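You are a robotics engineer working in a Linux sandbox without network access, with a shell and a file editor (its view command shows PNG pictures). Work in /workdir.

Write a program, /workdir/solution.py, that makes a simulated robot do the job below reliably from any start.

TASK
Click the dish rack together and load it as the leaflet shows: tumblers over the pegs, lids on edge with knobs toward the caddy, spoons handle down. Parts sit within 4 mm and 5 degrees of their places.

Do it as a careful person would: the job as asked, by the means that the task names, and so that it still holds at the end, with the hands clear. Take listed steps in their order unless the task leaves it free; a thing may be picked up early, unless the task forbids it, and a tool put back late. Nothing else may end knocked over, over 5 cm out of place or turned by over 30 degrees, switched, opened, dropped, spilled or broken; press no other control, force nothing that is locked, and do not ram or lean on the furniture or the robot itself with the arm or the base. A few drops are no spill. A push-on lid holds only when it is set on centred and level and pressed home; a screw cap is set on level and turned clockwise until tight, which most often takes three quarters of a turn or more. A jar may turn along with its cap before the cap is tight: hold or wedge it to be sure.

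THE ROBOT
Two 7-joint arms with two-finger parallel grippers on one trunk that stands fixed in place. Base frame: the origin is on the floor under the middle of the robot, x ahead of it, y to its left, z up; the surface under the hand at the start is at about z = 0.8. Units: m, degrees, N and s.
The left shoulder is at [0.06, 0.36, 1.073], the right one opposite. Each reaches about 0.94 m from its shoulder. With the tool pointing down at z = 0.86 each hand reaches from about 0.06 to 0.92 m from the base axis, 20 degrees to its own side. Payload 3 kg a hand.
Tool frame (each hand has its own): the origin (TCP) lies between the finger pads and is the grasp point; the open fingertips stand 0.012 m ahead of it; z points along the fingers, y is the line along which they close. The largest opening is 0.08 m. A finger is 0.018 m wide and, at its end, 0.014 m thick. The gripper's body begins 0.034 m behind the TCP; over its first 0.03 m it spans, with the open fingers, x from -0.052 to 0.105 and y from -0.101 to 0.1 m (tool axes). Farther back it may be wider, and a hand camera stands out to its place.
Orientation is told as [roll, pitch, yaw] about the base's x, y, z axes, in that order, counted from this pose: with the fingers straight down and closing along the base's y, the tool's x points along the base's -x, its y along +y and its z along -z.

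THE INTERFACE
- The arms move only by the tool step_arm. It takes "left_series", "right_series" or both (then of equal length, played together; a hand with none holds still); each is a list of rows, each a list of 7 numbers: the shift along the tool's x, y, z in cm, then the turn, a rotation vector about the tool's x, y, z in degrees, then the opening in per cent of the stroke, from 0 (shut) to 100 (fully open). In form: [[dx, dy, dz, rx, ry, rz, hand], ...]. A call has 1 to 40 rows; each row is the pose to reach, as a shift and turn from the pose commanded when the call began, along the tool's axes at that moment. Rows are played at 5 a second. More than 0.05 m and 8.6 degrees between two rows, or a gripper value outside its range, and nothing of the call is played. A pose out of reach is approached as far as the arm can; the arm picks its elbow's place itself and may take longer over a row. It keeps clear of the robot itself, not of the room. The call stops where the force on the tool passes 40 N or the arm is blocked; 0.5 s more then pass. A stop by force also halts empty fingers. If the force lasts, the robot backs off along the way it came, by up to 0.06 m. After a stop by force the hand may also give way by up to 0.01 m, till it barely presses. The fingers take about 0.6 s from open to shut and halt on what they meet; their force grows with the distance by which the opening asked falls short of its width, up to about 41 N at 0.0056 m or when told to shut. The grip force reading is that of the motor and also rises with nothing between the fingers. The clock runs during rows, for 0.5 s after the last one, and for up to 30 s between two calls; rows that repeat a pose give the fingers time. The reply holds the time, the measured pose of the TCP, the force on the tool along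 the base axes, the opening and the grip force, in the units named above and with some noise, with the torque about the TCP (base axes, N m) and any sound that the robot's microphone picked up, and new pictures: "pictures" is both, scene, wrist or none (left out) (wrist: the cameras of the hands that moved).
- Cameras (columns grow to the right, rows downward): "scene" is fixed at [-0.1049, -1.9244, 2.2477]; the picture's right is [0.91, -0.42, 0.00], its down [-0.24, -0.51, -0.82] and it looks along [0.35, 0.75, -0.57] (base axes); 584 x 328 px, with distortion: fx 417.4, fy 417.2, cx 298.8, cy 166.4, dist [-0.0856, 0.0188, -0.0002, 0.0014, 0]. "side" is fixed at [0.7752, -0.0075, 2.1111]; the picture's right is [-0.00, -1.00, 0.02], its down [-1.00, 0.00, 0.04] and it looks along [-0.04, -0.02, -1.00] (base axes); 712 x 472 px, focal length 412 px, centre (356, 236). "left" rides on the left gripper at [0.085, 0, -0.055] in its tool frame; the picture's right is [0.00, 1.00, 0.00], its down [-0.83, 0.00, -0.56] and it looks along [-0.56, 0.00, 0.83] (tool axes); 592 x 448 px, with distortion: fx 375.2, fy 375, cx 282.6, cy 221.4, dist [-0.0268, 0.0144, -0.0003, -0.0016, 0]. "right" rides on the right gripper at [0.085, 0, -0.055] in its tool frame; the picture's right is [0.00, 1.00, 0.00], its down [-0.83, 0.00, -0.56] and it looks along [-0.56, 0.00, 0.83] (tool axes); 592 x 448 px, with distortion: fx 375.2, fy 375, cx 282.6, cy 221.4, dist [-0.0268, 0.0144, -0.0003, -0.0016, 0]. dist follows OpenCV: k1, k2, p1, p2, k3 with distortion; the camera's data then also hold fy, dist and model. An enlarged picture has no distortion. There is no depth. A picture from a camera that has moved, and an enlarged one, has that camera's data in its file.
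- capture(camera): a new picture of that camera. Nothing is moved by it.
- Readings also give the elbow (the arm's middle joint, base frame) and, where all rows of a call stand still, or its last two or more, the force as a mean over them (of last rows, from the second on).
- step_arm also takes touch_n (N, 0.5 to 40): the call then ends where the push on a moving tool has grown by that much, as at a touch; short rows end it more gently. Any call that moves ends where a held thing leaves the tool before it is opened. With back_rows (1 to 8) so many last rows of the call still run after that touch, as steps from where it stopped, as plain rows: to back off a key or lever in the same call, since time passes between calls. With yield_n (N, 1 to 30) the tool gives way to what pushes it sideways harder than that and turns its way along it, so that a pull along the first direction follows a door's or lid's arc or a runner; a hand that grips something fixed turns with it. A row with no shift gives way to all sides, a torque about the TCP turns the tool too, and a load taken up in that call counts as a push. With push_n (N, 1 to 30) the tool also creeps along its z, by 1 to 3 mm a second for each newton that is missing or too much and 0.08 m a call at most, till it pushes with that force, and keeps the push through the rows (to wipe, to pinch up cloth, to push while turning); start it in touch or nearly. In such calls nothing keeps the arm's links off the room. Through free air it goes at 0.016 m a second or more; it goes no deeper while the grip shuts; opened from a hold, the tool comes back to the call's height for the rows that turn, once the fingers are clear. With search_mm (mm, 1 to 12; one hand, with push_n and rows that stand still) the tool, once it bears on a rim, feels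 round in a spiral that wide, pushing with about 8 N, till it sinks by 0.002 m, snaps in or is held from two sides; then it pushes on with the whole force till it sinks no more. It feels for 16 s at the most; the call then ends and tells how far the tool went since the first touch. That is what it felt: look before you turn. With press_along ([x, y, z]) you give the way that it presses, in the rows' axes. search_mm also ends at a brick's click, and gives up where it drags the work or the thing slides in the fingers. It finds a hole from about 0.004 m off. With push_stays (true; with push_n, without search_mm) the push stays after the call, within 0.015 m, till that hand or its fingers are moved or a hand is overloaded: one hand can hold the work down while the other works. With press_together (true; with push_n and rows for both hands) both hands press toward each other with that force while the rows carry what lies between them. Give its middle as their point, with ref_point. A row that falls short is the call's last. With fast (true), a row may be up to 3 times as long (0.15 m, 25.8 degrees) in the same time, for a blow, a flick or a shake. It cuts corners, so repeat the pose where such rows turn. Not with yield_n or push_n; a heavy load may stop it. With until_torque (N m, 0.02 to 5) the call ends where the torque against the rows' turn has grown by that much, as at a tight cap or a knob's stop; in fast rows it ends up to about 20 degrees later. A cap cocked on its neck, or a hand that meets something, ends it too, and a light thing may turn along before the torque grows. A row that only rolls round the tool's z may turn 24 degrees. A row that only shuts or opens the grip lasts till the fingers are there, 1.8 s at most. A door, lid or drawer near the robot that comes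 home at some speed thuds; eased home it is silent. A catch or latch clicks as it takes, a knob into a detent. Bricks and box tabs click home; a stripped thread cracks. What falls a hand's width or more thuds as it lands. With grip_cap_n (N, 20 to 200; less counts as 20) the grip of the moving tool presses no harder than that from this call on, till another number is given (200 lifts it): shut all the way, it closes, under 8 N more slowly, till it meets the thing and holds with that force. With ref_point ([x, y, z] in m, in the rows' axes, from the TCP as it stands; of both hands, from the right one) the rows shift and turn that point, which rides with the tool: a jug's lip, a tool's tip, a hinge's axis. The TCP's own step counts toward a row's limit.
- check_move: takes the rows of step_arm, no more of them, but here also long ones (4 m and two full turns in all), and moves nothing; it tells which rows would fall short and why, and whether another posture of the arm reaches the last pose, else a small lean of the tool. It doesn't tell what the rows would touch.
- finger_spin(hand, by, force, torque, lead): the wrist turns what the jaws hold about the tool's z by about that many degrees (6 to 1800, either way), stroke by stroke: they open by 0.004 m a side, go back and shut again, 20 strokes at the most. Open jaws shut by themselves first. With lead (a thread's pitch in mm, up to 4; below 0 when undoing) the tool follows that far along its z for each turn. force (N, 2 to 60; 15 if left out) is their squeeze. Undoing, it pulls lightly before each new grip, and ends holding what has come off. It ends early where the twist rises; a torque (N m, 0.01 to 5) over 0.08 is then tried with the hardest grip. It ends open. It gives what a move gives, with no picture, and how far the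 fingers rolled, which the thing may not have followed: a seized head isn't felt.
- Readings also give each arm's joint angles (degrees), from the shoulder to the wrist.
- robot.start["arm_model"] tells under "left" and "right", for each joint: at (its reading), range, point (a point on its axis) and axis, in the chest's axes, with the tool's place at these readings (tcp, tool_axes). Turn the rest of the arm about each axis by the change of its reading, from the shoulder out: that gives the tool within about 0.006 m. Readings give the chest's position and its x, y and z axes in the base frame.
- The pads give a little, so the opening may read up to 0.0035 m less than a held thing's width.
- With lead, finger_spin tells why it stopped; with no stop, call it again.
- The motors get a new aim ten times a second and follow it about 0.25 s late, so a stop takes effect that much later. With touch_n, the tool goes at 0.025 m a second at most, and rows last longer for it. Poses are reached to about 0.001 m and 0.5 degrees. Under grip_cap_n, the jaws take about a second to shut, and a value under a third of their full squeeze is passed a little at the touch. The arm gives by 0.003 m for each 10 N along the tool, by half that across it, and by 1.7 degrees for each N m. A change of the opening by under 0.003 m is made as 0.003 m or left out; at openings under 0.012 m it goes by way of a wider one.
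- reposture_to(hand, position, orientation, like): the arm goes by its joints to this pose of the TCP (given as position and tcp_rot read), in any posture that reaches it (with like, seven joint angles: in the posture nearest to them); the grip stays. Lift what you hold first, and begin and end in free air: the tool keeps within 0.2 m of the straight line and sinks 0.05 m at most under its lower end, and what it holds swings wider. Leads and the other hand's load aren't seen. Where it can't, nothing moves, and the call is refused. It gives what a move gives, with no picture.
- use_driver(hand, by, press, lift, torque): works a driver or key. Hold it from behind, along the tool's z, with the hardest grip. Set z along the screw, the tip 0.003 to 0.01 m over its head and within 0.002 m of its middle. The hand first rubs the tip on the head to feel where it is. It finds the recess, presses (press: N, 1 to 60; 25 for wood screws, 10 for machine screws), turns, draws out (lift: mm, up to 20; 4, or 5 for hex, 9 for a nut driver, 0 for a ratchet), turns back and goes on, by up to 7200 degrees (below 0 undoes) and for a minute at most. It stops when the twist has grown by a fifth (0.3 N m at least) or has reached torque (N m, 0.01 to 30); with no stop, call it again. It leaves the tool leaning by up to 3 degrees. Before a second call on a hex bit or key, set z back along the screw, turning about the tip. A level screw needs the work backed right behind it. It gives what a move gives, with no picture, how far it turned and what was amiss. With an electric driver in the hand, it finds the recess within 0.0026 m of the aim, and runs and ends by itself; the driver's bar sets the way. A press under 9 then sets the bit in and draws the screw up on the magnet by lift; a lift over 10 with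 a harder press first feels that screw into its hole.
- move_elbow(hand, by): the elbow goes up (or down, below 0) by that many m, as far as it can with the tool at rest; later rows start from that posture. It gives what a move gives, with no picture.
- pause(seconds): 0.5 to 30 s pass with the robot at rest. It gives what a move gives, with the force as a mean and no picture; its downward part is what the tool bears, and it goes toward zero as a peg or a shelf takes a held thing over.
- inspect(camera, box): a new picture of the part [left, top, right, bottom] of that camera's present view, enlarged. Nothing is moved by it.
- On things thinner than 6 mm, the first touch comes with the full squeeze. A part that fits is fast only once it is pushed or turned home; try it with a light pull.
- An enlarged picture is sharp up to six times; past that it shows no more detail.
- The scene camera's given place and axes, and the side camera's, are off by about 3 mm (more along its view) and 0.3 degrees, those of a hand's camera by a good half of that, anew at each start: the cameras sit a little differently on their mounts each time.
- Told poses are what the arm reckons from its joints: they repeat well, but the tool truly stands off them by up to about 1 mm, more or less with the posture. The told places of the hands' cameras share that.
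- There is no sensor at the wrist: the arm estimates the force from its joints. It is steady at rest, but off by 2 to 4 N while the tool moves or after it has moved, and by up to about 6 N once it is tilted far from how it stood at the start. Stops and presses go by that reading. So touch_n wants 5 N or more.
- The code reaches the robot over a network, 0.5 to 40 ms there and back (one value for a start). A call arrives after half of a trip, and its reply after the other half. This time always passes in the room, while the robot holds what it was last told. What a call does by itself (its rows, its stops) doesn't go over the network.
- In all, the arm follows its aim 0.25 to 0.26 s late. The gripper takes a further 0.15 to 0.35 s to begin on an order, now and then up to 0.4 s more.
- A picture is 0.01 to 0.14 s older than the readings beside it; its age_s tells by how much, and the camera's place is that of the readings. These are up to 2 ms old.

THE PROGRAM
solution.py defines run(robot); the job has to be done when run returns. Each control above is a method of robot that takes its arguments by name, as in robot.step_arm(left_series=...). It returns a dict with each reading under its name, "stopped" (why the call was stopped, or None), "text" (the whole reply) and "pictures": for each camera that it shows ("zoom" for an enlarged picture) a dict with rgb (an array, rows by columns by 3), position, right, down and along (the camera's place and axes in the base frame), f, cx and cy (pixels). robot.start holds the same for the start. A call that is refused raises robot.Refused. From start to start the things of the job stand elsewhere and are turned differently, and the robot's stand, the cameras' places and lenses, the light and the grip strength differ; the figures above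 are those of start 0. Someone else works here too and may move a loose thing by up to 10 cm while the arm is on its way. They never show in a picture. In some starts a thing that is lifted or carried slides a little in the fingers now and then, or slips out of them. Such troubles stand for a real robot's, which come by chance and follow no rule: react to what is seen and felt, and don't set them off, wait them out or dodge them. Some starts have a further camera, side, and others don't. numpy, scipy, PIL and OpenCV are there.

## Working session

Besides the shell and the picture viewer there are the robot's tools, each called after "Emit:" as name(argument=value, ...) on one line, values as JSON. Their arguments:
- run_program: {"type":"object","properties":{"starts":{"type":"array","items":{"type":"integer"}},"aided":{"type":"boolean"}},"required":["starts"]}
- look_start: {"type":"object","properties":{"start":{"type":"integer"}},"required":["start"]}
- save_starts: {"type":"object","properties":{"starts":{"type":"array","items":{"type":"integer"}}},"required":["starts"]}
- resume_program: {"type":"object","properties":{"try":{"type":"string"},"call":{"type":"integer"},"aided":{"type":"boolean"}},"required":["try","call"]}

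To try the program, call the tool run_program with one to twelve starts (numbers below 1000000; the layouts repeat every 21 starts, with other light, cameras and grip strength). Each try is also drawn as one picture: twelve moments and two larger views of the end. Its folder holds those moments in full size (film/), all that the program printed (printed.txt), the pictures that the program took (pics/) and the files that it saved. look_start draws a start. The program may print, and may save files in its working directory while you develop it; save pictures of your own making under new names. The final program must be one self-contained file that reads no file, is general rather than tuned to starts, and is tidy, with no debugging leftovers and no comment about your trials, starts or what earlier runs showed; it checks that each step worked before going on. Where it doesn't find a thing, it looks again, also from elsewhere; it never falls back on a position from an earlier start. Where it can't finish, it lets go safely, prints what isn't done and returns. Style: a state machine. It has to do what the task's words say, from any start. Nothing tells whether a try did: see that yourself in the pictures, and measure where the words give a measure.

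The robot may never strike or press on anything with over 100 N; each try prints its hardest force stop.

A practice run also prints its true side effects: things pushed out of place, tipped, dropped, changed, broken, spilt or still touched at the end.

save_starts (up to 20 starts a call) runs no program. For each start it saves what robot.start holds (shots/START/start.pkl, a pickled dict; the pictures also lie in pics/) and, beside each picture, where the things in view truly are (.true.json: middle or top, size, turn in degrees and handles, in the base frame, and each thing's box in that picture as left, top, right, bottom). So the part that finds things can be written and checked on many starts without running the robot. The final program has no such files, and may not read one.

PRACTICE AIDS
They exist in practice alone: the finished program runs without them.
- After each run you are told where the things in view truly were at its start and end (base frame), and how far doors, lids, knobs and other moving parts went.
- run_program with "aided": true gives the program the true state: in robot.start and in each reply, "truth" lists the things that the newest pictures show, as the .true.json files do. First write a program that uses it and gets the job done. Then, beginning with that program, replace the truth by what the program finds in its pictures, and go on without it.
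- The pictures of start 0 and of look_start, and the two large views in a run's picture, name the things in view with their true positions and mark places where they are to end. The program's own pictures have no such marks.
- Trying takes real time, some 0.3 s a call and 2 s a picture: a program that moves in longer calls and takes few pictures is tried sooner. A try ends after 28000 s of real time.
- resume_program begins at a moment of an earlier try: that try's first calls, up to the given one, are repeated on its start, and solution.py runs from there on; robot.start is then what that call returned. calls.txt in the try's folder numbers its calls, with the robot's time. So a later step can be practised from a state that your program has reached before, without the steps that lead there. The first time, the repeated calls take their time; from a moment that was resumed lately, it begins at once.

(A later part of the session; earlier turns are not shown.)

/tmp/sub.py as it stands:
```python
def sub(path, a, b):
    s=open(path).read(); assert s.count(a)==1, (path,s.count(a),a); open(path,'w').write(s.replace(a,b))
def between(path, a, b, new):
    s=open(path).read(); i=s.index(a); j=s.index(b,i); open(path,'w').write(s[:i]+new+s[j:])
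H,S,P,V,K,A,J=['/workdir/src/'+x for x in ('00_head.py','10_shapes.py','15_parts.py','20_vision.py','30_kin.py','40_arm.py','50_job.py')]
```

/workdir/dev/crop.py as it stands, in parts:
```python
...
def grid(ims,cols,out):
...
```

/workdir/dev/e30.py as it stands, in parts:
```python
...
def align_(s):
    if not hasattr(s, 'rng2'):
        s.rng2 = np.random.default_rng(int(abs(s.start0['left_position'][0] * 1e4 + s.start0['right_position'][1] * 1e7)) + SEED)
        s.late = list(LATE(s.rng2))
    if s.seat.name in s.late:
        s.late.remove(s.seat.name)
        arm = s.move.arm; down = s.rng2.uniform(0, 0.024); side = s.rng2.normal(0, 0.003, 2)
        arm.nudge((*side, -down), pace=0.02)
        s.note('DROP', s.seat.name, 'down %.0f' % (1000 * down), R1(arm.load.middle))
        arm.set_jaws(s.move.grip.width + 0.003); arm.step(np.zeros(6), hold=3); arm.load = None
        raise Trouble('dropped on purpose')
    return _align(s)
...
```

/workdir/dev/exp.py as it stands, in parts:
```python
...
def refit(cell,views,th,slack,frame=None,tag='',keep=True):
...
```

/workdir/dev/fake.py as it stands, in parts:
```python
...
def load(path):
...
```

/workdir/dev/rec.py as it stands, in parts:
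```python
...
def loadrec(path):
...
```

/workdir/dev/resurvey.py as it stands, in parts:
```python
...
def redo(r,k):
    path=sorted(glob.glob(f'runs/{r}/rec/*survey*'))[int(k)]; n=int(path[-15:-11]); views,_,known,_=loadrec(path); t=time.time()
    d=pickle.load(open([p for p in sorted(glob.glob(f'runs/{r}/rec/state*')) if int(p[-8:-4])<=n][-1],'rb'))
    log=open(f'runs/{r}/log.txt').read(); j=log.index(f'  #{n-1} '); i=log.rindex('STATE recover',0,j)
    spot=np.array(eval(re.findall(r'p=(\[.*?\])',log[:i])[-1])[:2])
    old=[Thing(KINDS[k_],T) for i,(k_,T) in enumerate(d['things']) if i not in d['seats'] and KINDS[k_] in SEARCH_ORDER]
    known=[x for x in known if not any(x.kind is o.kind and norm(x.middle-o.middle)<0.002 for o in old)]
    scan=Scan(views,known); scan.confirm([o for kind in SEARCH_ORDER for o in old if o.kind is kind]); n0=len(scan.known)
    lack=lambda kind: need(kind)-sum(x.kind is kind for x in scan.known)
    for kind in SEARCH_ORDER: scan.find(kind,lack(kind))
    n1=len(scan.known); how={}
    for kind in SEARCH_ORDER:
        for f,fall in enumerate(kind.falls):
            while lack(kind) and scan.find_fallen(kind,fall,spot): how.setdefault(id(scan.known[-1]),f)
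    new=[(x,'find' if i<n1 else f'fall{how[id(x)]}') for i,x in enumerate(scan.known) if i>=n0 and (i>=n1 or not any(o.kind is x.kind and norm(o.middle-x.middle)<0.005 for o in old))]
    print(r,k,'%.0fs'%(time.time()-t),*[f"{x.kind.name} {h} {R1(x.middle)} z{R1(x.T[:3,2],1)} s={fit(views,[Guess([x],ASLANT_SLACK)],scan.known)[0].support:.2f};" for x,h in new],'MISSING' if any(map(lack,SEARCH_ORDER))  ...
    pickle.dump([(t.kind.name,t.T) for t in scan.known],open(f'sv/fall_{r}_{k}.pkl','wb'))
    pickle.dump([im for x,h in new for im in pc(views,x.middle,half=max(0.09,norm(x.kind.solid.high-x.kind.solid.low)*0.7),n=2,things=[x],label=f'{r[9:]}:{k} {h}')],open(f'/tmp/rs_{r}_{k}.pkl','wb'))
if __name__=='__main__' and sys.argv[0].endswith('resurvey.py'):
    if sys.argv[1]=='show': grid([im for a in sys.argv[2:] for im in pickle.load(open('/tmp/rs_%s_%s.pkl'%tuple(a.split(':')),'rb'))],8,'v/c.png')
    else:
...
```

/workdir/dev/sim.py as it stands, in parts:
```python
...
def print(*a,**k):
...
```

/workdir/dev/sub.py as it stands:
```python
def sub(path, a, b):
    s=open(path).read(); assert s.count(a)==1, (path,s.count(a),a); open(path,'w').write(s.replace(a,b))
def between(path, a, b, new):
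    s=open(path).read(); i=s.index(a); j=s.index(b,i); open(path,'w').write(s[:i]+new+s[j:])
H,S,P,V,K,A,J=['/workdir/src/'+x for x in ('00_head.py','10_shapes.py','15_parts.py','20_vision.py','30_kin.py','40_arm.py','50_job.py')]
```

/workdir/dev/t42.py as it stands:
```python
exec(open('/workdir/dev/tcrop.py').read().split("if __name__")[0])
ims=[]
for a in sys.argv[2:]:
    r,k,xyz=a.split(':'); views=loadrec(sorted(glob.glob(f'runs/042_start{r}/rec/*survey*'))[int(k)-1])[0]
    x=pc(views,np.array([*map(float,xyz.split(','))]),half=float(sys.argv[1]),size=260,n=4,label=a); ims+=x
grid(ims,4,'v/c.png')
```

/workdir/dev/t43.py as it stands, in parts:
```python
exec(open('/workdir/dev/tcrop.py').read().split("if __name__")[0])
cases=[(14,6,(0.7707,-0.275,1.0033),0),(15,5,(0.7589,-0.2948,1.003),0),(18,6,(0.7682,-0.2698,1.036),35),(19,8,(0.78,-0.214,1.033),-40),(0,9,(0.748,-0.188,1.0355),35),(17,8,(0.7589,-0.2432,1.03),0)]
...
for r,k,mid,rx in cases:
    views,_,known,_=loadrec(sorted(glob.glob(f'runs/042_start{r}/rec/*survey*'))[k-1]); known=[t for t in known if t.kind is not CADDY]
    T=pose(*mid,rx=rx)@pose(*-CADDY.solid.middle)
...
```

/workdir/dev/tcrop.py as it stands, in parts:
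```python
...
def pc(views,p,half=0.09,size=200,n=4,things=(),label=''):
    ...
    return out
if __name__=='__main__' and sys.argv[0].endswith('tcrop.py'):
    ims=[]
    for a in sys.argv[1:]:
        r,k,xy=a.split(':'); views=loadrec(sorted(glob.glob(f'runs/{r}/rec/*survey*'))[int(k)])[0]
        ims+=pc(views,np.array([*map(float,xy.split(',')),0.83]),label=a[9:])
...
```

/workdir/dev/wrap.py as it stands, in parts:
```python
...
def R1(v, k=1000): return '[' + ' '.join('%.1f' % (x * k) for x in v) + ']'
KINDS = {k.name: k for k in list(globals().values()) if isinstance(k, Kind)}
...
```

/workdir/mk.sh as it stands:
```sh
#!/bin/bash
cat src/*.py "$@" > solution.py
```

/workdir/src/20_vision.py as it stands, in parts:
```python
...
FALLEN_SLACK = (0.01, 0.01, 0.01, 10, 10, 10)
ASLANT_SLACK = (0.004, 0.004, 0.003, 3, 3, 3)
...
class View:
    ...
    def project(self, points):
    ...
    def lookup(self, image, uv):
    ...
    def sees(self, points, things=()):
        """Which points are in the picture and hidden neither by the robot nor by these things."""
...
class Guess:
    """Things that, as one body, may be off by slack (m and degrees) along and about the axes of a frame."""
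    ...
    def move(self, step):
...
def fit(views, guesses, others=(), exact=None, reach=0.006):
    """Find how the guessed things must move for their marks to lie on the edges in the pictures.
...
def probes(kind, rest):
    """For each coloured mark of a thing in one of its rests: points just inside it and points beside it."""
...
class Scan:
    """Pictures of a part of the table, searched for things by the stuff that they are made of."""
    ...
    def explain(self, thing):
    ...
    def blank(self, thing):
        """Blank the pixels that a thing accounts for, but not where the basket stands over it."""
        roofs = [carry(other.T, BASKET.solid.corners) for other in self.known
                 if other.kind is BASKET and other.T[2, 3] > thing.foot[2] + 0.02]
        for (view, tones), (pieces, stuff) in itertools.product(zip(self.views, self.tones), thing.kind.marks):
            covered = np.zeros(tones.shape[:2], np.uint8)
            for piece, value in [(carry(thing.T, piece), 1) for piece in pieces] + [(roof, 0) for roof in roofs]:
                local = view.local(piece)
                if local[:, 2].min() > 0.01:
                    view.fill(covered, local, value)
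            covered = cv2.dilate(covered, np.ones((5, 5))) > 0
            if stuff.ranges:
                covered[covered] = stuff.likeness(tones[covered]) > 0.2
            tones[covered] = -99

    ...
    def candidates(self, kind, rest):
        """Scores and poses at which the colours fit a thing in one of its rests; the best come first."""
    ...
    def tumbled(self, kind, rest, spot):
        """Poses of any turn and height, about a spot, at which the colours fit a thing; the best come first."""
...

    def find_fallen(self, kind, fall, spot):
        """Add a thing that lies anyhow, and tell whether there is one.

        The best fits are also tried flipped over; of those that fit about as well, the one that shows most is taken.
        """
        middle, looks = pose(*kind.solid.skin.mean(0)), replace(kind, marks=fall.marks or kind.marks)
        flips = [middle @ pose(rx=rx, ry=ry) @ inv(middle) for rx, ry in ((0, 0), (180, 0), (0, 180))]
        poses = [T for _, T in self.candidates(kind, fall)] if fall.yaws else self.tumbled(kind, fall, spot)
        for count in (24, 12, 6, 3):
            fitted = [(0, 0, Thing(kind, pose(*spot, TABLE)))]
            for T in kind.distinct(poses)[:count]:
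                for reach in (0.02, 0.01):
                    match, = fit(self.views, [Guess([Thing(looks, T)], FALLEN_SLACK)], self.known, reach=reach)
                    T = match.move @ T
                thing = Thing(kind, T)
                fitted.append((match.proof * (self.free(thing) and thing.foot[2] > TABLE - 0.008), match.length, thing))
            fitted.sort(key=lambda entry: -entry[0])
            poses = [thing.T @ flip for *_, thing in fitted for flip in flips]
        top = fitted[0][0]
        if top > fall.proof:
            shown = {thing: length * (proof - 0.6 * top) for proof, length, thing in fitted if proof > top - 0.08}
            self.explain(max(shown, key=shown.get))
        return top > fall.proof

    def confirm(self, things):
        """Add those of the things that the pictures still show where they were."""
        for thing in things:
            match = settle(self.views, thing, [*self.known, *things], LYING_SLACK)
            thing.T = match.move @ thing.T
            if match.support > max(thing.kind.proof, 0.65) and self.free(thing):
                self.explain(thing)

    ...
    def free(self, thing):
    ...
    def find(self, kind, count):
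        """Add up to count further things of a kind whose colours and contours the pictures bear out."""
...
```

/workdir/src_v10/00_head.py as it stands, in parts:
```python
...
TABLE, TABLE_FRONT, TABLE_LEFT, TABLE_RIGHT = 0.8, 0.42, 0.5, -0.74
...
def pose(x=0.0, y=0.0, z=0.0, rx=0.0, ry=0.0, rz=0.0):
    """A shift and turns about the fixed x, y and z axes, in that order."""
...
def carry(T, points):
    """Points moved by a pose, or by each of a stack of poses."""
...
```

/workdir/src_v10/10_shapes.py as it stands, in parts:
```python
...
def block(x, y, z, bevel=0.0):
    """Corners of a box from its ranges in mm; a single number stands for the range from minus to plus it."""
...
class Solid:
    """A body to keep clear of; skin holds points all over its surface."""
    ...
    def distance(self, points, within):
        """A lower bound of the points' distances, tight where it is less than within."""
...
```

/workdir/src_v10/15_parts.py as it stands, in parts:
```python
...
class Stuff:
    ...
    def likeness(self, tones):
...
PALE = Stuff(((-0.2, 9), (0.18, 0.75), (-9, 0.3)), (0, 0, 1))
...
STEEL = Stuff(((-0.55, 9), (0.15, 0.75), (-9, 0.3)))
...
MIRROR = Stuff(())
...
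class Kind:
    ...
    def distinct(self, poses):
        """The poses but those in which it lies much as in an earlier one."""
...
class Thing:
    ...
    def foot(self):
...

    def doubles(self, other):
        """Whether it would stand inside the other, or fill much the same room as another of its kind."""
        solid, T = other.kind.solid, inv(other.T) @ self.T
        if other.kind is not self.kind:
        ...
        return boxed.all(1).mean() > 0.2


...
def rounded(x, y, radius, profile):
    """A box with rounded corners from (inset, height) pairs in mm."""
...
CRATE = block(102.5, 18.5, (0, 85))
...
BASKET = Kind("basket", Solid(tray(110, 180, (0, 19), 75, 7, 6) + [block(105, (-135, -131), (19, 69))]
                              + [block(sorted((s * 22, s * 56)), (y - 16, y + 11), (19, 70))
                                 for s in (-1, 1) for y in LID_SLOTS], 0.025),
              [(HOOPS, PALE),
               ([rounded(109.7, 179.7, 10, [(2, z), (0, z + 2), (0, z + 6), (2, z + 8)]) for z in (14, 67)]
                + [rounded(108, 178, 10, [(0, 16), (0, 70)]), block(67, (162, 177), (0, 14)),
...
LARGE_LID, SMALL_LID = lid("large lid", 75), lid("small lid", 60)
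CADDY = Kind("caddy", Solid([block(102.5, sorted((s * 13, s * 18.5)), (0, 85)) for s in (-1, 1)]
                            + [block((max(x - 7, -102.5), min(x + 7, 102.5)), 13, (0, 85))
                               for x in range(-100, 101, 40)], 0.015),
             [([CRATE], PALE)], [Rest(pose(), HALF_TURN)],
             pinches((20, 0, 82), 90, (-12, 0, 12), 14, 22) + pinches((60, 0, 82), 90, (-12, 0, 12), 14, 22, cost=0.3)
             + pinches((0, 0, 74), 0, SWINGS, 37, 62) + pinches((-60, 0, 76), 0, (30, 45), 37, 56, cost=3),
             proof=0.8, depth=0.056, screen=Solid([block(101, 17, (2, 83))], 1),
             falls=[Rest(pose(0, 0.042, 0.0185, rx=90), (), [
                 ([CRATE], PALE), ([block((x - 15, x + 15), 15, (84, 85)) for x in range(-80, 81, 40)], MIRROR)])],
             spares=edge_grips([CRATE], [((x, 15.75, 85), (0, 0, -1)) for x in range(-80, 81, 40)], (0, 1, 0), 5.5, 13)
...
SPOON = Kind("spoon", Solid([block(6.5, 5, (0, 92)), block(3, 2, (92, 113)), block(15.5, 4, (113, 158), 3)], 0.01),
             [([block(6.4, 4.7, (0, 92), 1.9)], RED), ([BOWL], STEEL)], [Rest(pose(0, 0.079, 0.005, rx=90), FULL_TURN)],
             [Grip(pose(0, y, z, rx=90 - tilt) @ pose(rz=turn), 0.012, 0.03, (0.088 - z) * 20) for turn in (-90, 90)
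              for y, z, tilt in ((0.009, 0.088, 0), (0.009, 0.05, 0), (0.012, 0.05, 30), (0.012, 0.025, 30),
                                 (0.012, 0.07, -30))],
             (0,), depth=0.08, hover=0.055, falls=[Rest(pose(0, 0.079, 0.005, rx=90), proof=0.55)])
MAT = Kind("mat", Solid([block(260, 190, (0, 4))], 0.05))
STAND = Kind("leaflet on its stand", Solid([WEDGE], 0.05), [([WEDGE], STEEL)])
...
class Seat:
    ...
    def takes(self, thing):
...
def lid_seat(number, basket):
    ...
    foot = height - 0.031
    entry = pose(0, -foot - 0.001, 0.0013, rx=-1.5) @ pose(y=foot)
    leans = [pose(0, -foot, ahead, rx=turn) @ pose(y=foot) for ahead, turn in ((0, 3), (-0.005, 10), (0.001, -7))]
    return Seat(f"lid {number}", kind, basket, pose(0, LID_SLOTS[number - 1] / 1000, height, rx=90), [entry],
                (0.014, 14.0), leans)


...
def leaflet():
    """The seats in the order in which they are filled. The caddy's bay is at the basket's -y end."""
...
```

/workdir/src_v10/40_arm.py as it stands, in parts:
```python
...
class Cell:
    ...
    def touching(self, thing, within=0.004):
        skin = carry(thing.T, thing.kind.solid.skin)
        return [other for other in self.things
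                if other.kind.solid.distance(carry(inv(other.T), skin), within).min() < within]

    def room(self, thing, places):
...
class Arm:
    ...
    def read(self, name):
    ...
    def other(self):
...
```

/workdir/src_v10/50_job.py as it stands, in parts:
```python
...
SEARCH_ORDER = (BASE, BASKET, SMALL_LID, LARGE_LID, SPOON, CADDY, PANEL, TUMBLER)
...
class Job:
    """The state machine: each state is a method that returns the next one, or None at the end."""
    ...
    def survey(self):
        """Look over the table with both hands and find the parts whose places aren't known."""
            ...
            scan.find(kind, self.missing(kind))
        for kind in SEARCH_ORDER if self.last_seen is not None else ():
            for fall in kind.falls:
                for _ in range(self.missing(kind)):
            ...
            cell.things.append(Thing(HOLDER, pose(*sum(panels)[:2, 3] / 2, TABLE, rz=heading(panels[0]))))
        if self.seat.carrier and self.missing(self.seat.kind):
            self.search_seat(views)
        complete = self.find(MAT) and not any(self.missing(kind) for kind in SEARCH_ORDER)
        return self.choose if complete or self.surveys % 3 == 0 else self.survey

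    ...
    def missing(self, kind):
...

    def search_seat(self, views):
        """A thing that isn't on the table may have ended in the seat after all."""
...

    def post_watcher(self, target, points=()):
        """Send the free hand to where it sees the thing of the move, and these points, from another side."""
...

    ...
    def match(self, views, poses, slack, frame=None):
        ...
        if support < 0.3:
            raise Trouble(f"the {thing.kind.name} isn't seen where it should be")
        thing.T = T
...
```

View /workdir/v/c.png

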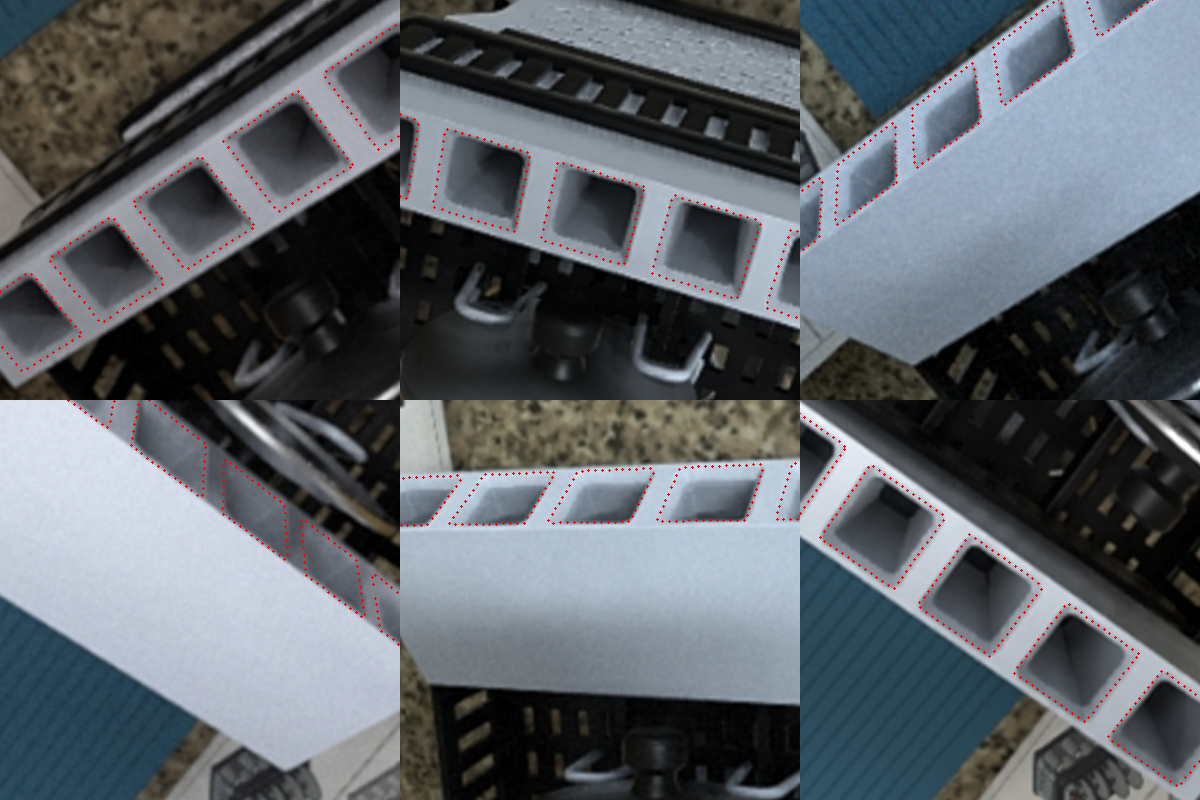

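```bash
cd /workdir && cat > dev/t44.py <<'EOF'
exec(open('/workdir/dev/tcrop.py').read().split("if __name__")[0])
cases=[(14,6,(0.7707,-0.275,1.0033),0),(15,5,(0.7589,-0.2948,1.003),0),(18,6,(0.7682,-0.2698,1.036),52),(19,8,(0.78,-0.214,1.033),-60),(0,9,(0.748,-0.188,1.0355),58),(17,8,(0.7589,-0.2432,1.03),0)]
data=[]
for r,k,mid,rx in cases:
    views,_,known,_=loadrec(sorted(glob.glob(f'runs/042_start{r}/rec/*survey*'))[k-1]); known=[t for t in known if t.kind is not CADDY]
    T=pose(*mid,rx=rx)@pose(*-CADDY.solid.middle)
    for reach in (0.02,0.01):
        m,=fit(views,[Guess([Thing(CADDY,T)],FALLEN_SLACK)],known,reach=reach); T=m.move@T
    M=pose(*CADDY.solid.middle); data.append((views,known,T,T@M@pose(rx=180)@inv(M)))
for sc in eval(sys.argv[1]):
  screen=Solid([block(*sc)],1)
  for h,z in ((13,85),(13,84),(13.5,85),(14,85),(13,83.2),(12.5,84)):
    looks=replace(CADDY,screen=screen,marks=[([CRATE],PALE),([rounded(h,h,3,[(0,z)])+(x/1000,0,0) for x in range(-80,81,40)],MIRROR)])
    out=[]
    for views,known,T,F in data:
        ms=[fit(views,[Guess([Thing(looks,P)],FALLEN_SLACK)],known,reach=0.01)[0] for P in (T,F)]; top=max(m.proof for m in ms)
        out.append(' '.join('%.2f/%d'%(m.proof,m.length*(m.proof-0.6*top)) for m in ms))
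    print(sc[0],h,z,*out,sep=' | ',flush=True)
EOF
(OMP_NUM_THREADS=1 python dev/t44.py "[(101,17,(2,83))]" > /tmp/a.txt & OMP_NUM_THREADS=1 python dev/t44.py "[(102,18,(0.5,84.5))]" > /tmp/b.txt; wait; cat /tmp/a.txt /tmp/b.txt)
```

```text
101 | 13 | 85 | 0.83/276 0.89/115 | 0.88/306 0.98/157 | 0.72/228 0.84/248 | 0.81/185 0.99/285 | 0.74/328 0.94/457 | 0.74/168 0.99/195
101 | 13 | 84 | 0.84/283 0.89/115 | 0.91/335 0.98/157 | 0.64/144 0.83/230 | 0.83/218 0.92/267 | 0.75/351 0.91/422 | 0.92/383 0.99/195
101 | 13.5 | 85 | 0.69/154 0.89/115 | 0.65/63 0.98/157 | 0.75/260 0.83/249 | 0.83/199 0.99/288 | 0.78/394 0.94/459 | 0.62/30 0.99/195
101 | 14 | 85 | 0.69/151 0.89/115 | 0.67/88 0.98/157 | 0.77/282 0.83/251 | 0.84/212 0.99/290 | 0.79/423 0.94/462 | 0.78/239 0.99/195
101 | 13 | 83.2 | 0.89/330 0.89/115 | 0.93/359 0.98/157 | 0.78/211 0.89/230 | 0.89/263 0.90/249 | 0.79/403 0.91/421 | 0.95/424 0.99/195
101 | 12.5 | 84 | 0.82/258 0.89/115 | 0.91/325 0.98/157 | 0.62/117 0.84/230 | 0.83/218 0.93/265 | 0.71/293 0.91/422 | 0.91/370 0.99/195
102 | 13 | 85 | 0.83/276 0.89/115 | 0.88/306 0.98/157 | 0.78/223 0.89/230 | 0.87/200 1.00/284 | 0.80/388 0.95/439 | 0.74/168 0.99/195
102 | 13 | 84 | 0.84/283 0.89/115 | 0.91/335 0.98/157 | 0.77/193 0.89/230 | 0.88/210 1.00/239 | 0.80/368 0.95/421 | 0.92/383 0.99/195
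102 | 13.5 | 85 | 0.69/154 0.89/115 | 0.65/63 0.98/157 | 0.78/230 0.89/230 | 0.88/209 1.00/286 | 0.81/416 0.95/441 | 0.62/30 0.99/195
102 | 14 | 85 | 0.69/151 0.89/115 | 0.67/88 0.98/157 | 0.81/254 0.89/230 | 0.89/221 1.00/289 | 0.82/429 0.95/442 | 0.78/239 0.99/195
102 | 13 | 83.2 | 0.90/246 0.89/113 | 0.96/216 0.98/157 | 0.89/230 0.89/230 | 1.00/239 1.00/239 | 0.95/421 0.95/421 | 0.99/193 0.99/195
102 | 12.5 | 84 | 0.82/258 0.89/115 | 0.91/325 0.98/157 | 0.79/194 0.89/230 | 0.88/211 1.00/239 | 0.82/361 0.95/421 | 0.91/370 0.99/195
```

```bash
cd /workdir && grep -n "^survey\|^DROP\|TROUBLE\|^#" runs/042_start1/log.txt | sed -n 1,40p | cut -c1-150; grep -A1 "^survey [345]" runs/042_start1/log.txt | grep -o "survey [0-9]\|tumbler\[[^]]*\]" | tr '\n' ' '
```

```text
23:survey 1 missing []
26:#30 base r9/4 [874.0 -22.1 829.8] [760.0 -70.0 800.0]
54:#30 base r9/4 [760.1 -70.5] -4
56:#51 end panel 1 l4/1 [591.9 205.0 876.6] [772.3 97.0 829.0]
94:#51 end panel 1 l4/1 [-0.1 -0.1 -0.1] 0.1 
96:#84 end panel 2 r4/1 [528.5 174.2 876.9] [747.6 -238.8 829.0]
140:#84 end panel 2 r4/1 [0.2 -2.2 -0.7] 1.9 
142:#117 tumbler 1 r4/3 [564.7 -419.7 844.0] [814.8 25.7 811.0]
185:#117 tumbler 1 r4/3 [0.9 -0.2 0.2] 0.4 
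187:#142 tumbler 2 r5/3 [470.3 -418.2 843.8] [808.4 -73.4 811.0]
201:TROUBLE the tumbler has left the hand
229:survey 2 missing []
232:#191 tumbler 2 r5/3 [470.5 -418.4 843.9] [808.1 -74.6 811.0]
274:#191 tumbler 2 r5/3 [0.7 0.4 0.4] 0.0 
276:#216 tumbler 3 r7/2 [563.8 -524.8 843.6] [801.4 -172.9 811.0]
294:DROP tumbler 3 down 19 [801.6 -173.9 912.7]
326:survey 3 missing []
329:#274 tumbler 3 r7/3 [468.6 -523.3 843.5] [800.4 -174.0 811.0]
356:#296 jam tumbler 3
367:#306 jam tumbler 3
378:#315 jam tumbler 3
388:#324 jam tumbler 3
398:#333 jam tumbler 3
408:TROUBLE the tumbler doesn't go into its seat
452:survey 4 missing []
455:TROUBLE no arm can bring a tumbler to its seat
479:survey 5 missing []
482:#422 tumbler 3 r7/3 [801.3 -177.7 854.7] [800.9 -174.0 811.0]
514:#422 tumbler 3 r7/3 [0.3 1.1 0.1] 0.0 
516:#446 tumbler 4 r2/3 [469.8 -523.3 843.6] [719.2 33.0 811.0]
560:#446 tumbler 4 r2/3 [-0.1 -0.6 0.4] 0.3 
562:#472 tumbler 5 r1/1 [562.7 -629.4 843.3] [713.0 -66.8 811.0]
606:#472 tumbler 5 r1/1 [0.4 -0.6 0.3] 0.3 
608:#498 tumbler 6 r7/2 [467.5 -628.3 843.5] [705.2 -167.0 811.0]
642:#498 tumbler 6 r7/2 [0.0 0.9 1.3] 0.1 
644:#526 basket l5/1 [832.6 323.4 837.6] [760.9 -70.3 939.0]
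683:#526 basket l5/1 [0.1 -1.8 -0.4] 0.4 
685:#550 lid 1 r2/3 [859.7 -438.3 823.5] [770.7 75.0 1039.0]
702:DROP lid 1 down 4 [773.4 53.9 1106.6]
730:survey 6 missing ['large lid']
survey 3 tumbler[815.8 25.3 854.4] tumbler[808.3 -73.8 854.7] tumbler[562.3 -629.5 843.5] tumbler[468.6 -523.3 843.5] tumbler[467.1 -628.4 843.8] tumbler[807.4 -675.6 993.0] survey 4 tumbler[815.9 25.2 854.7] tumbler[808.4 -73.9 855.0] tumbler[562.4 -629.2 843.3] tumbler[469.6 -522.9 843.7] tumbler[467.3 -628.1 843.7] tumbler[828.3 -177.1 841.0] survey 5 tumbler[816.2 25.3 854.7] tumbler[808.7 -73.8 855.0] tumbler[562.7 -629.4 843.3] tumbler[469.8 -523.3 843.6] tumbler[467.5 -628.3 843.5] tumbler[801.3 -177.7 854.7] 
```

```bash
cd /workdir && python dev/t42.py 0.11 1:3:0.801,-0.175,0.86 20:2:0.83,-0.14,0.85 17:4:0.799,-0.173,1.03 20:11:0.798,-0.037,1.045 1:6:0.767,0.09,1.03
```

```text
(no output)
```

View /workdir/v/c.png

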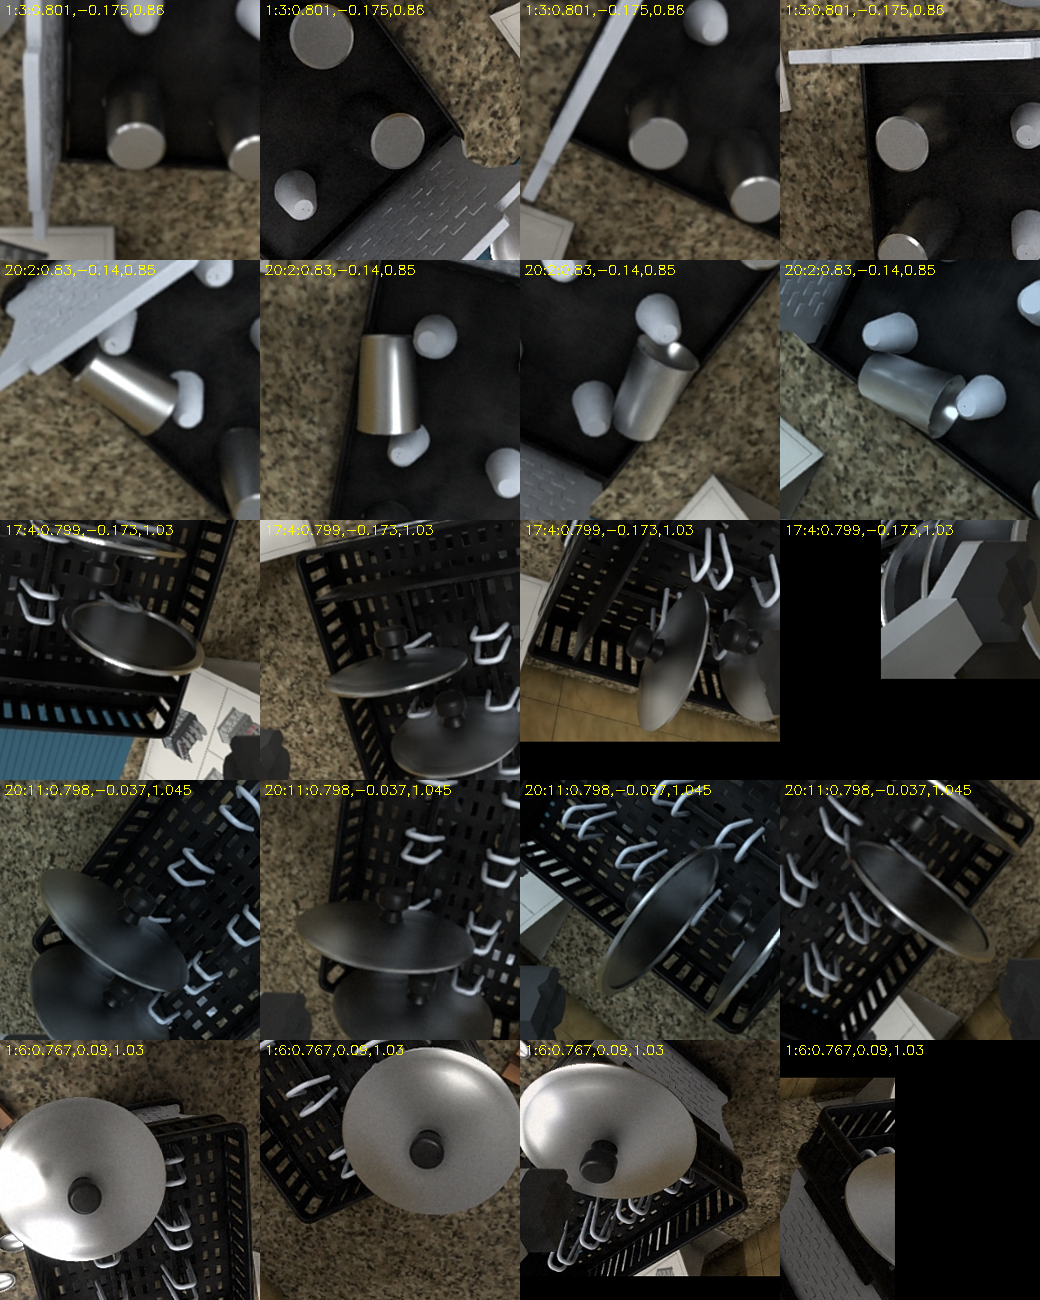

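```bash
cd /workdir && cat > dev/t45.py <<'EOF'
exec(open('/workdir/dev/tcrop.py').read().split("if __name__")[0])
views,_,known,_=loadrec(sorted(glob.glob(f'runs/042_start1/rec/*survey*'))[5]); print([(t.kind.name) for t in known])
scan=Scan(views,known); scan.find(LARGE_LID,1); scan.find(SMALL_LID,2); scan.find(SPOON,5); scan.find(CADDY,1)
P=scan.tumbled(LARGE_LID,LARGE_LID.falls[0],np.array([0.773,0.054]))
for T in LARGE_LID.distinct(P)[:8]: print(R1(Thing(LARGE_LID,T).middle),R1(T[:3,2],1))
looks=replace(LARGE_LID,marks=LARGE_LID.falls[0].marks)
for x in (0.72,0.76,0.8):
  for y in (0.04,0.08):
    T=pose(x,y,1.015)
    for reach in (0.02,0.02,0.01):
        m,=fit(views,[Guess([Thing(looks,T)],FALLEN_SLACK)],scan.known,reach=reach); T=m.move@T
    print(x,y,R1(Thing(LARGE_LID,T).middle),R1(T[:3,2],1),'%.2f %.2f'%(m.support,m.weakest),scan.free(Thing(LARGE_LID,T)))
    if m.support>0.55: good=T
for stuff,inside,outside in probes(LARGE_LID,LARGE_LID.falls[0]):
    for v,tones in zip(views,scan.tones):
        p=carry(good,inside); seen=v.sees(p)
        if seen.any(): x=v.lookup(tones,v.project(p[seen])); print(v.arm.side,seen.sum(),'%.2f'%stuff.likeness(x).mean(), '%.2f'%(x[:,0]<-50).mean(), np.median(v.lookup(v.tones(),v.project(p[seen])),0))
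EOF
OMP_NUM_THREADS=1 python dev/t45.py
```

```text
['mat', 'leaflet on its stand', 'base', 'panel', 'panel', 'tumbler', 'panel holder', 'tumbler', 'basket', 'tumbler', 'tumbler', 'tumbler', 'tumbler']
[668.6 80.7 1033.2] [-1.0 0.1 -0.1]
[670.3 93.0 1037.1] [-1.0 0.1 0.1]
[669.0 86.0 1034.5] [-1.0 -0.2 -0.0]
[667.2 73.4 1037.9] [-0.9 -0.4 0.1]
[696.3 88.7 984.6] [-0.4 0.2 -0.9]
[672.2 99.0 1034.1] [-1.0 0.3 -0.1]
[678.3 101.4 1016.9] [-0.8 0.4 -0.5]
[674.8 63.8 1029.9] [-0.9 -0.4 -0.2]
0.72 0.04 [715.3 41.1 1028.5] [-0.3 0.2 0.9] 0.24 0.14 True
0.72 0.08 [724.6 85.4 1035.5] [-0.0 -0.0 1.0] 0.89 0.86 True
0.76 0.04 [762.4 29.4 1042.1] [0.1 0.0 1.0] 0.19 0.16 True
0.76 0.08 [753.5 82.1 1033.1] [-0.1 -0.0 1.0] 0.16 0.14 True
0.8 0.04 [793.4 36.6 1039.9] [-0.1 0.0 1.0] 0.22 0.17 True
0.8 0.08 [792.1 76.8 1035.6] [-0.0 0.1 1.0] 0.23 0.17 True
left 16 0.54 0.12 [ 0.276  0.277 -0.082]
left 95 0.56 0.31 [ 0.288  0.294 -0.091]
left 21 0.52 0.48 [ 0.269  0.306 -0.097]
left 1 1.00 0.00 [ 0.239  0.313 -0.107]
left 100 0.67 0.33 [ 0.487  0.303 -0.097]
left 100 0.70 0.24 [ 0.319  0.296 -0.091]
right 8 0.51 0.00 [ 0.183  0.188 -0.053]
```

```bash
cd /workdir && cat > dev/t46.py <<'EOF'
exec(open('/workdir/dev/tcrop.py').read().split("if __name__")[0])
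views,_,known,_=loadrec(sorted(glob.glob(f'runs/042_start1/rec/*survey*'))[5])
scan=Scan(views,known); scan.find(LARGE_LID,1); scan.find(SMALL_LID,2); scan.find(SPOON,5); scan.find(CADDY,1); known=scan.known
marks=BASKET.marks; BASKET.marks=marks[1:]; scan=Scan(views,known); BASKET.marks=marks
P=scan.tumbled(LARGE_LID,LARGE_LID.falls[0],np.array([0.773,0.054]))
for T in LARGE_LID.distinct(P)[:8]: print(R1(Thing(LARGE_LID,T).middle),R1(T[:3,2],1))
ims=[]
for v,tones in zip(views,scan.tones):
    if v.sees(np.array([[0.725,0.085,1.02]])).any():
        im2=v.rgb[...,::-1].copy(); im2[tones[...,0]<-50]=(120,0,0); im2[...,2]=np.maximum(im2[...,2],255*STEEL.likeness(tones)); ims+= [im2]
grid(ims,2,'v/c.png')
EOF
OMP_NUM_THREADS=1 python dev/t46.py
```

```text
[721.6 82.8 981.8] [-0.0 0.2 -1.0]
[706.9 94.7 982.7] [-0.3 0.3 -0.9]
[709.4 71.5 982.2] [-0.2 0.1 -1.0]
[707.0 63.3 982.7] [-0.4 -0.2 -0.9]
[723.9 94.3 982.5] [-0.1 0.3 -0.9]
[745.0 74.3 988.5] [0.1 -0.1 1.0]
[712.6 65.4 994.9] [-0.2 -0.1 1.0]
[717.0 79.7 997.0] [-0.1 -0.2 1.0]
```

View /workdir/v/c.png

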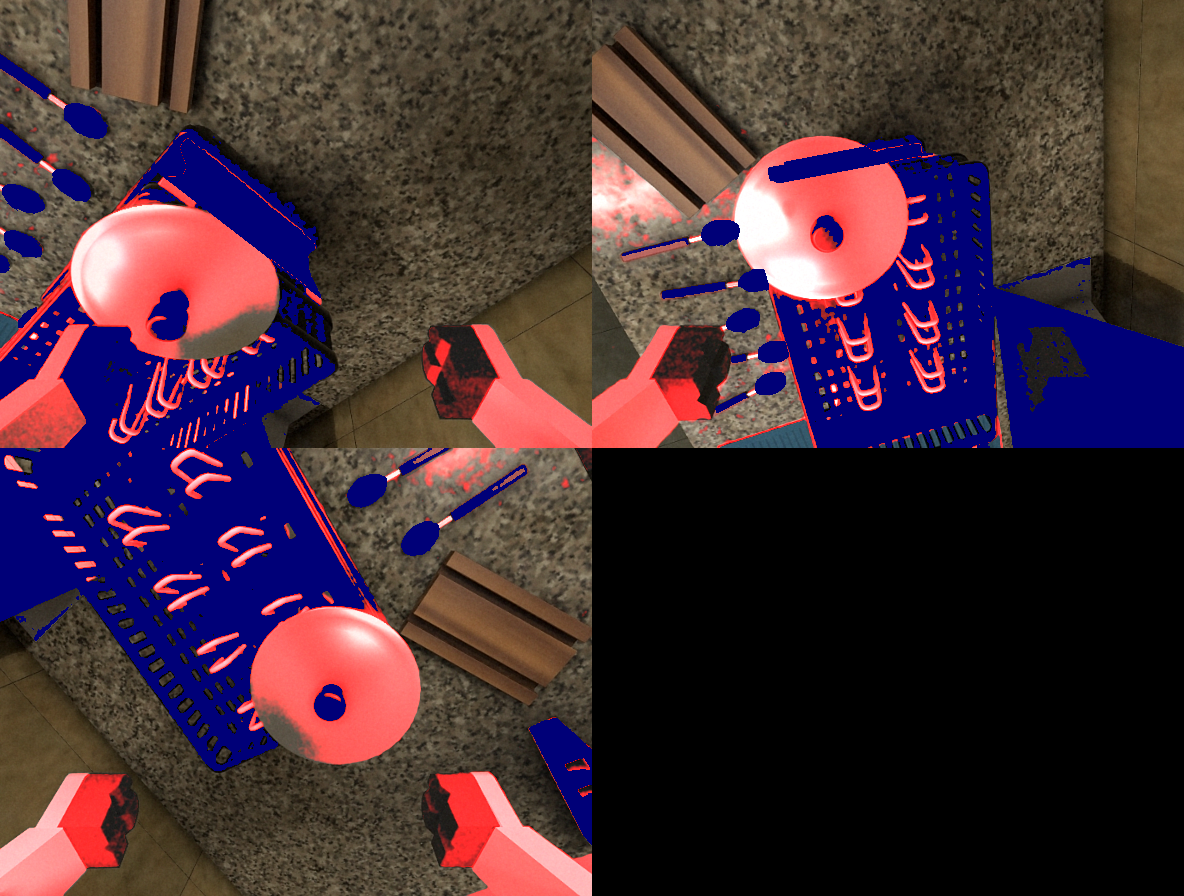

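```bash
cd /workdir && python - <<'EOF'
exec(open('/workdir/dev/sub.py').read())
sub(V, '''        """Blank the pixels that a thing accounts for, but not where the basket stands over it."""''',
 '''        """Blank the pixels that a thing accounts for; in a raised basket only its load accounts for any."""''')
sub(V, "other.T[2, 3] > thing.foot[2] + 0.02]", "other.T[2, 3] > max(thing.foot[2] - 0.01, TABLE + 0.05)]")
between(V, '    def find_fallen', '    def confirm', '''    def refit(self, kind, fall, T):
        """The proof, the length of contour and the thing that a rough pose leads to; it must rest on something."""
        looks = replace(kind, marks=fall.marks or kind.marks)
        for reach in (0.02, 0.01):
            match, = fit(self.views, [Guess([Thing(looks, T)], FALLEN_SLACK)], self.known, reach=reach)
            T = match.move @ T
        thing = Thing(kind, T)
        x, y, z = thing.foot
        rests = x > TABLE_FRONT - 0.03 and y > TABLE_RIGHT - 0.06 and z > TABLE - 0.008 and (
            z < TABLE + 0.012 or any(thing.touches(other, 0.008) for other in self.known))
        return match.proof * (rests and self.free(thing)), match.length, thing

    def find_fallen(self, kind, fall, spot):
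        """Add a thing that lies anyhow, and tell whether there is one.

        The best fits are also tried flipped over. A flip may hide a mark, so at last the most contour found wins.
        """
        middle = pose(*kind.solid.skin.mean(0))
        flips = [middle @ pose(rx=rx, ry=ry) @ inv(middle) for rx, ry in ((0, 0), (180, 0), (0, 180))]
        poses = [T for _, T in self.candidates(kind, fall)] if fall.yaws else self.tumbled(kind, fall, spot)
        for count in (24, 12, 6):
            fitted = [self.refit(kind, fall, T) for T in kind.distinct(poses)[:count]]
            fitted.sort(key=lambda entry: -entry[0])
            poses = [thing.T @ flip for *_, thing in fitted for flip in flips]
        if not fitted or fitted[0][0] <= fall.proof:
            return False
        fitted = [fitted[0], *(self.refit(kind, fall, T) for T in poses[1:3])]
        self.explain(max(fitted, key=lambda entry: (entry[0] - 0.3) * entry[1])[2])
        return True

''')
sub(P, '''    def doubles(self, other):''', '''    def touches(self, other, within):
        return other.kind.solid.distance(carry(inv(other.T) @ self.T, self.kind.solid.skin), within).min() < within

    def doubles(self, other):''')
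sub(A, '''        skin = carry(thing.T, thing.kind.solid.skin)
        return [other for other in self.things
                if other.kind.solid.distance(carry(inv(other.T), skin), within).min() < within]
''', '''        return [other for other in self.things if thing.touches(other, within)]
''')
sub(P, "screen=Solid([block(101, 17, (2, 83))], 1),", "screen=Solid([block(102, 18, (0.5, 84.5))], 1),")
sub(P, "([block((x - 15, x + 15), 15, (84, 85)) for x in range(-80, 81, 40)], MIRROR)])],", "([block((x - 13, x + 13), 13, (84.5, 85)) for x in range(-80, 81, 40)], MIRROR)])],")
sub(P, '''    leans = [pose(0, -foot, ahead, rx=turn) @ pose(y=foot) for ahead, turn in ((0, 3), (-0.005, 10), (0.001, -7))]
''', '''    leans = [pose(0, -foot, ahead, rx=turn) @ pose(y=foot) for ahead, turn in ((0, 3), (-0.005, 10), (0.001, -7))]
    leans += [pose(side, 0.006) @ leans[0] for side in (-0.038, 0.038)]
''')
sub(J, '''        for kind in SEARCH_ORDER if self.last_seen is not None else ():
''', '''        self.search_seat(scan, self.seat.kind.proof)
        for kind in SEARCH_ORDER if self.last_seen is not None else ():
''')
sub(J, '''        if self.seat.carrier and self.missing(self.seat.kind):
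            self.search_seat(views)
''', '''        if self.seat:
            self.search_seat(scan, 0.7 * self.seat.kind.proof)
''')
between(J, '    def search_seat', '    def post_watcher', '''    def search_seat(self, scan, proof):
        """A thing that isn't on the table may have ended in the seat after all."""
        seat = self.seat
        if seat.carrier and self.missing(seat.kind):
            things = [Thing(seat.kind, seat.T @ lean) for lean in seat.leans]
            matches = [fit(scan.views, [Guess([thing], ASLANT_SLACK)], scan.known, reach=0.01)[0] for thing in things]
            thing, match = max(zip(things, matches), key=lambda pair: pair[1].support)
            thing.T = match.move @ thing.T
            if match.support > proof and scan.free(thing):
                scan.explain(thing)
                seat.thing = thing if seat.takes(thing) else None

''')
EOF
./mk.sh; cat > dev/regress.py <<'EOF'
# regress.py part/of [cases]: redo the surveys that followed a trouble
exec(open('/workdir/dev/tcrop.py').read().split("if __name__")[0])
import re, types
def cases():
    out=[]
    for d in sorted(glob.glob('runs/0[345]*')):
        r=os.path.basename(d)
        if int(r[:3])<31 or not os.path.exists(d+'/log.txt'): continue
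        log=open(d+'/log.txt').read(); paths=sorted(glob.glob(d+'/rec/*survey*')); last=None
        for k,p in enumerate(paths):
            n=int(p[-15:-11]); j=log.find(f'  #{n-1} ')
            if j<0 or 'TROUBLE' not in log[:j]: continue
            i=log.rindex('TROUBLE',0,j); msg=log[i:log.index('\n',i)]
            if i!=last and ('left the hand' in msg or 'on purpose' in msg or 'missed' in msg or "isn't seen" in msg or "doesn't go" in msg): out.append(f'{r}:{k}')
            last=i
    return out
def redo(r,k):
    path=sorted(glob.glob(f'runs/{r}/rec/*survey*'))[int(k)]; n=int(path[-15:-11]); views,_,known,_=loadrec(path); t=time.time()
    d=pickle.load(open([p for p in sorted(glob.glob(f'runs/{r}/rec/state*')) if int(p[-8:-4])<=n][-1],'rb'))
    log=open(f'runs/{r}/log.txt').read(); j=log.index(f'  #{n-1} '); i=log.rindex('STATE recover',0,j); name=log[i+14:log.index('\n',i)]
    spot=np.array(eval(re.findall(r'p=(\[.*?\])',log[:i])[-1])[:2])
    job=Job.__new__(Job); job.seats=leaflet(); job.cell=types.SimpleNamespace(things=[Thing(KINDS[k_],T) for k_,T in d['things']],arms=[])
    for x,k_ in zip(job.seats,d['seats']): x.thing=None if k_ is None else job.cell.things[k_]
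    if not job.find(STAND): job.cell.things.append(Thing(STAND, job.find(MAT)[0].T @ pose(0.29, 0.34)))
    at=[s.name for s in job.seats].index(name); Job.seat=property(lambda s: next((x for x in s.seats[at:] if not x.thing),None))
    old=[(x.kind,x.middle) for x in job.cell.things]; seat=job.seat
    job.tour=lambda: views; job.surveys=1; job.in_doubt=True; job.last_seen=spot; notes=[]
    if seat.carrier:
        ms=[fit(views,[Guess([Thing(seat.kind,seat.T@l)],ASLANT_SLACK)],job.rack,reach=0.01)[0].support for l in seat.leans]; notes.append('seat=%.2f'%max(ms))
    job.survey()
    new=[x for x in job.cell.things if not any(kd is x.kind and norm(m-x.middle)<0.005 for kd,m in old)]
    truth=[np.array(o['middle']) for v in views for o in getattr(v,'truth',[]) if 'middle' in o]
    err=lambda x: 1000*min([norm(m-x.middle) for m in truth],default=9)
    print(f'{r}:{k}',name,'%.0fs'%(time.time()-t),*notes,'FILLED' if seat.thing else '',*[f"{x.kind.name} {R1(x.middle)} z{R1(x.T[:3,2],1)} err={err(x):.0f};" for x in new],*['MISSING '+kind.name for kind in SEARCH_ORDER if job.missing(kind)],flush=True)
    pickle.dump([(t.kind.name,t.T) for t in job.cell.things],open(f'sv/new_{r}_{k}.pkl','wb'))
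    pickle.dump([im for x in new[:1] for im in pc(views,x.middle,half=max(0.09,norm(x.kind.solid.high-x.kind.solid.low)*0.7),n=2,things=[x],label=f'{r[:3]}.{r[9:]}:{k}')],open(f'/tmp/rs_{r}_{k}.pkl','wb'))
if sys.argv[1]=='list': print(len(cases()),*cases())
elif sys.argv[1]=='show': grid([im for a in sys.argv[2:] for im in pickle.load(open('/tmp/rs_%s_%s.pkl'%tuple(a.split(':')),'rb'))],8,'v/c.png')
else:
    a,b=map(int,sys.argv[1].split('/'))
    for c in ([c for c in cases() if any(c.startswith(p) for p in sys.argv[2:])] if sys.argv[2:] else cases())[a::b]:
        try: redo(*c.split(':'))
        except Exception as e: import traceback; print(c,'ERROR',traceback.format_exc()[-300:],flush=True)
EOF
python dev/regress.py list
```

```text
60 031_start0:1 031_start1:1 031_start1:2 031_start1:3 031_start19:1 031_start31:2 031_start7:1 031_start7:2 031_start8:1 031_start8:3 035_start3:3 035_start5:2 035_start5:3 035_start5:4 036_start0:2 036_start10:3 036_start3:2 036_start3:3 036_start5:2 038_start0:3 038_start1:3 038_start10:3 038_start6:1 038_start6:2 038_start7:1 038_start8:3 038_start9:4 039_start16:1 039_start16:3 039_start16:6 039_start19:6 040_start210:1 040_start210:3 040_start210:4 040_start213:1 040_start215:1 040_start217:1 040_start219:1 040_start222:2 040_start227:2 042_start0:1 042_start0:4 042_start0:6 042_start0:9 042_start0:10 042_start0:11 042_start0:12 042_start0:13 042_start1:1 042_start1:3 042_start1:6 042_start1:9 042_start1:12 042_start1:13 042_start14:6 042_start15:5 042_start16:5 042_start18:6 042_start19:2 042_start19:3
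```

```bash
cd /workdir && python - <<'EOF'
s=open('dev/regress.py').read()
s=s.replace("""'TROUBLE' not in log[:j]: continue
            i=log.rindex('TROUBLE',0,j); msg=log[i:log.index('\\n',i)]
            if i!=last and ('left the hand' in msg or 'on purpose' in msg or 'missed' in msg or "isn't seen" in msg or "doesn't go" in msg)""","""'STATE recover' not in log[:j]: continue
            i=log.rindex('STATE recover',0,j); msg=log[:i].splitlines()[-1]
            if i!=last and ('left the hand' in msg or 'TROUBLE' not in msg or 'missed' in msg or "isn't seen" in msg)""")
open('dev/regress.py','w').write(s)
EOF
python dev/regress.py list | cut -c1-20; (OMP_NUM_THREADS=1 python dev/regress.py 0/2 042 > /tmp/r0.txt 2>&1 & OMP_NUM_THREADS=1 python dev/regress.py 1/2 042 > /tmp/r1.txt 2>&1; wait); sort /tmp/r0.txt /tmp/r1.txt | cut -c1-220
```

```text
155 031_start0:1 031
Still running in the background as job /tmp/bash_jobs.1000/e793c433c311 (pid 14103).
```

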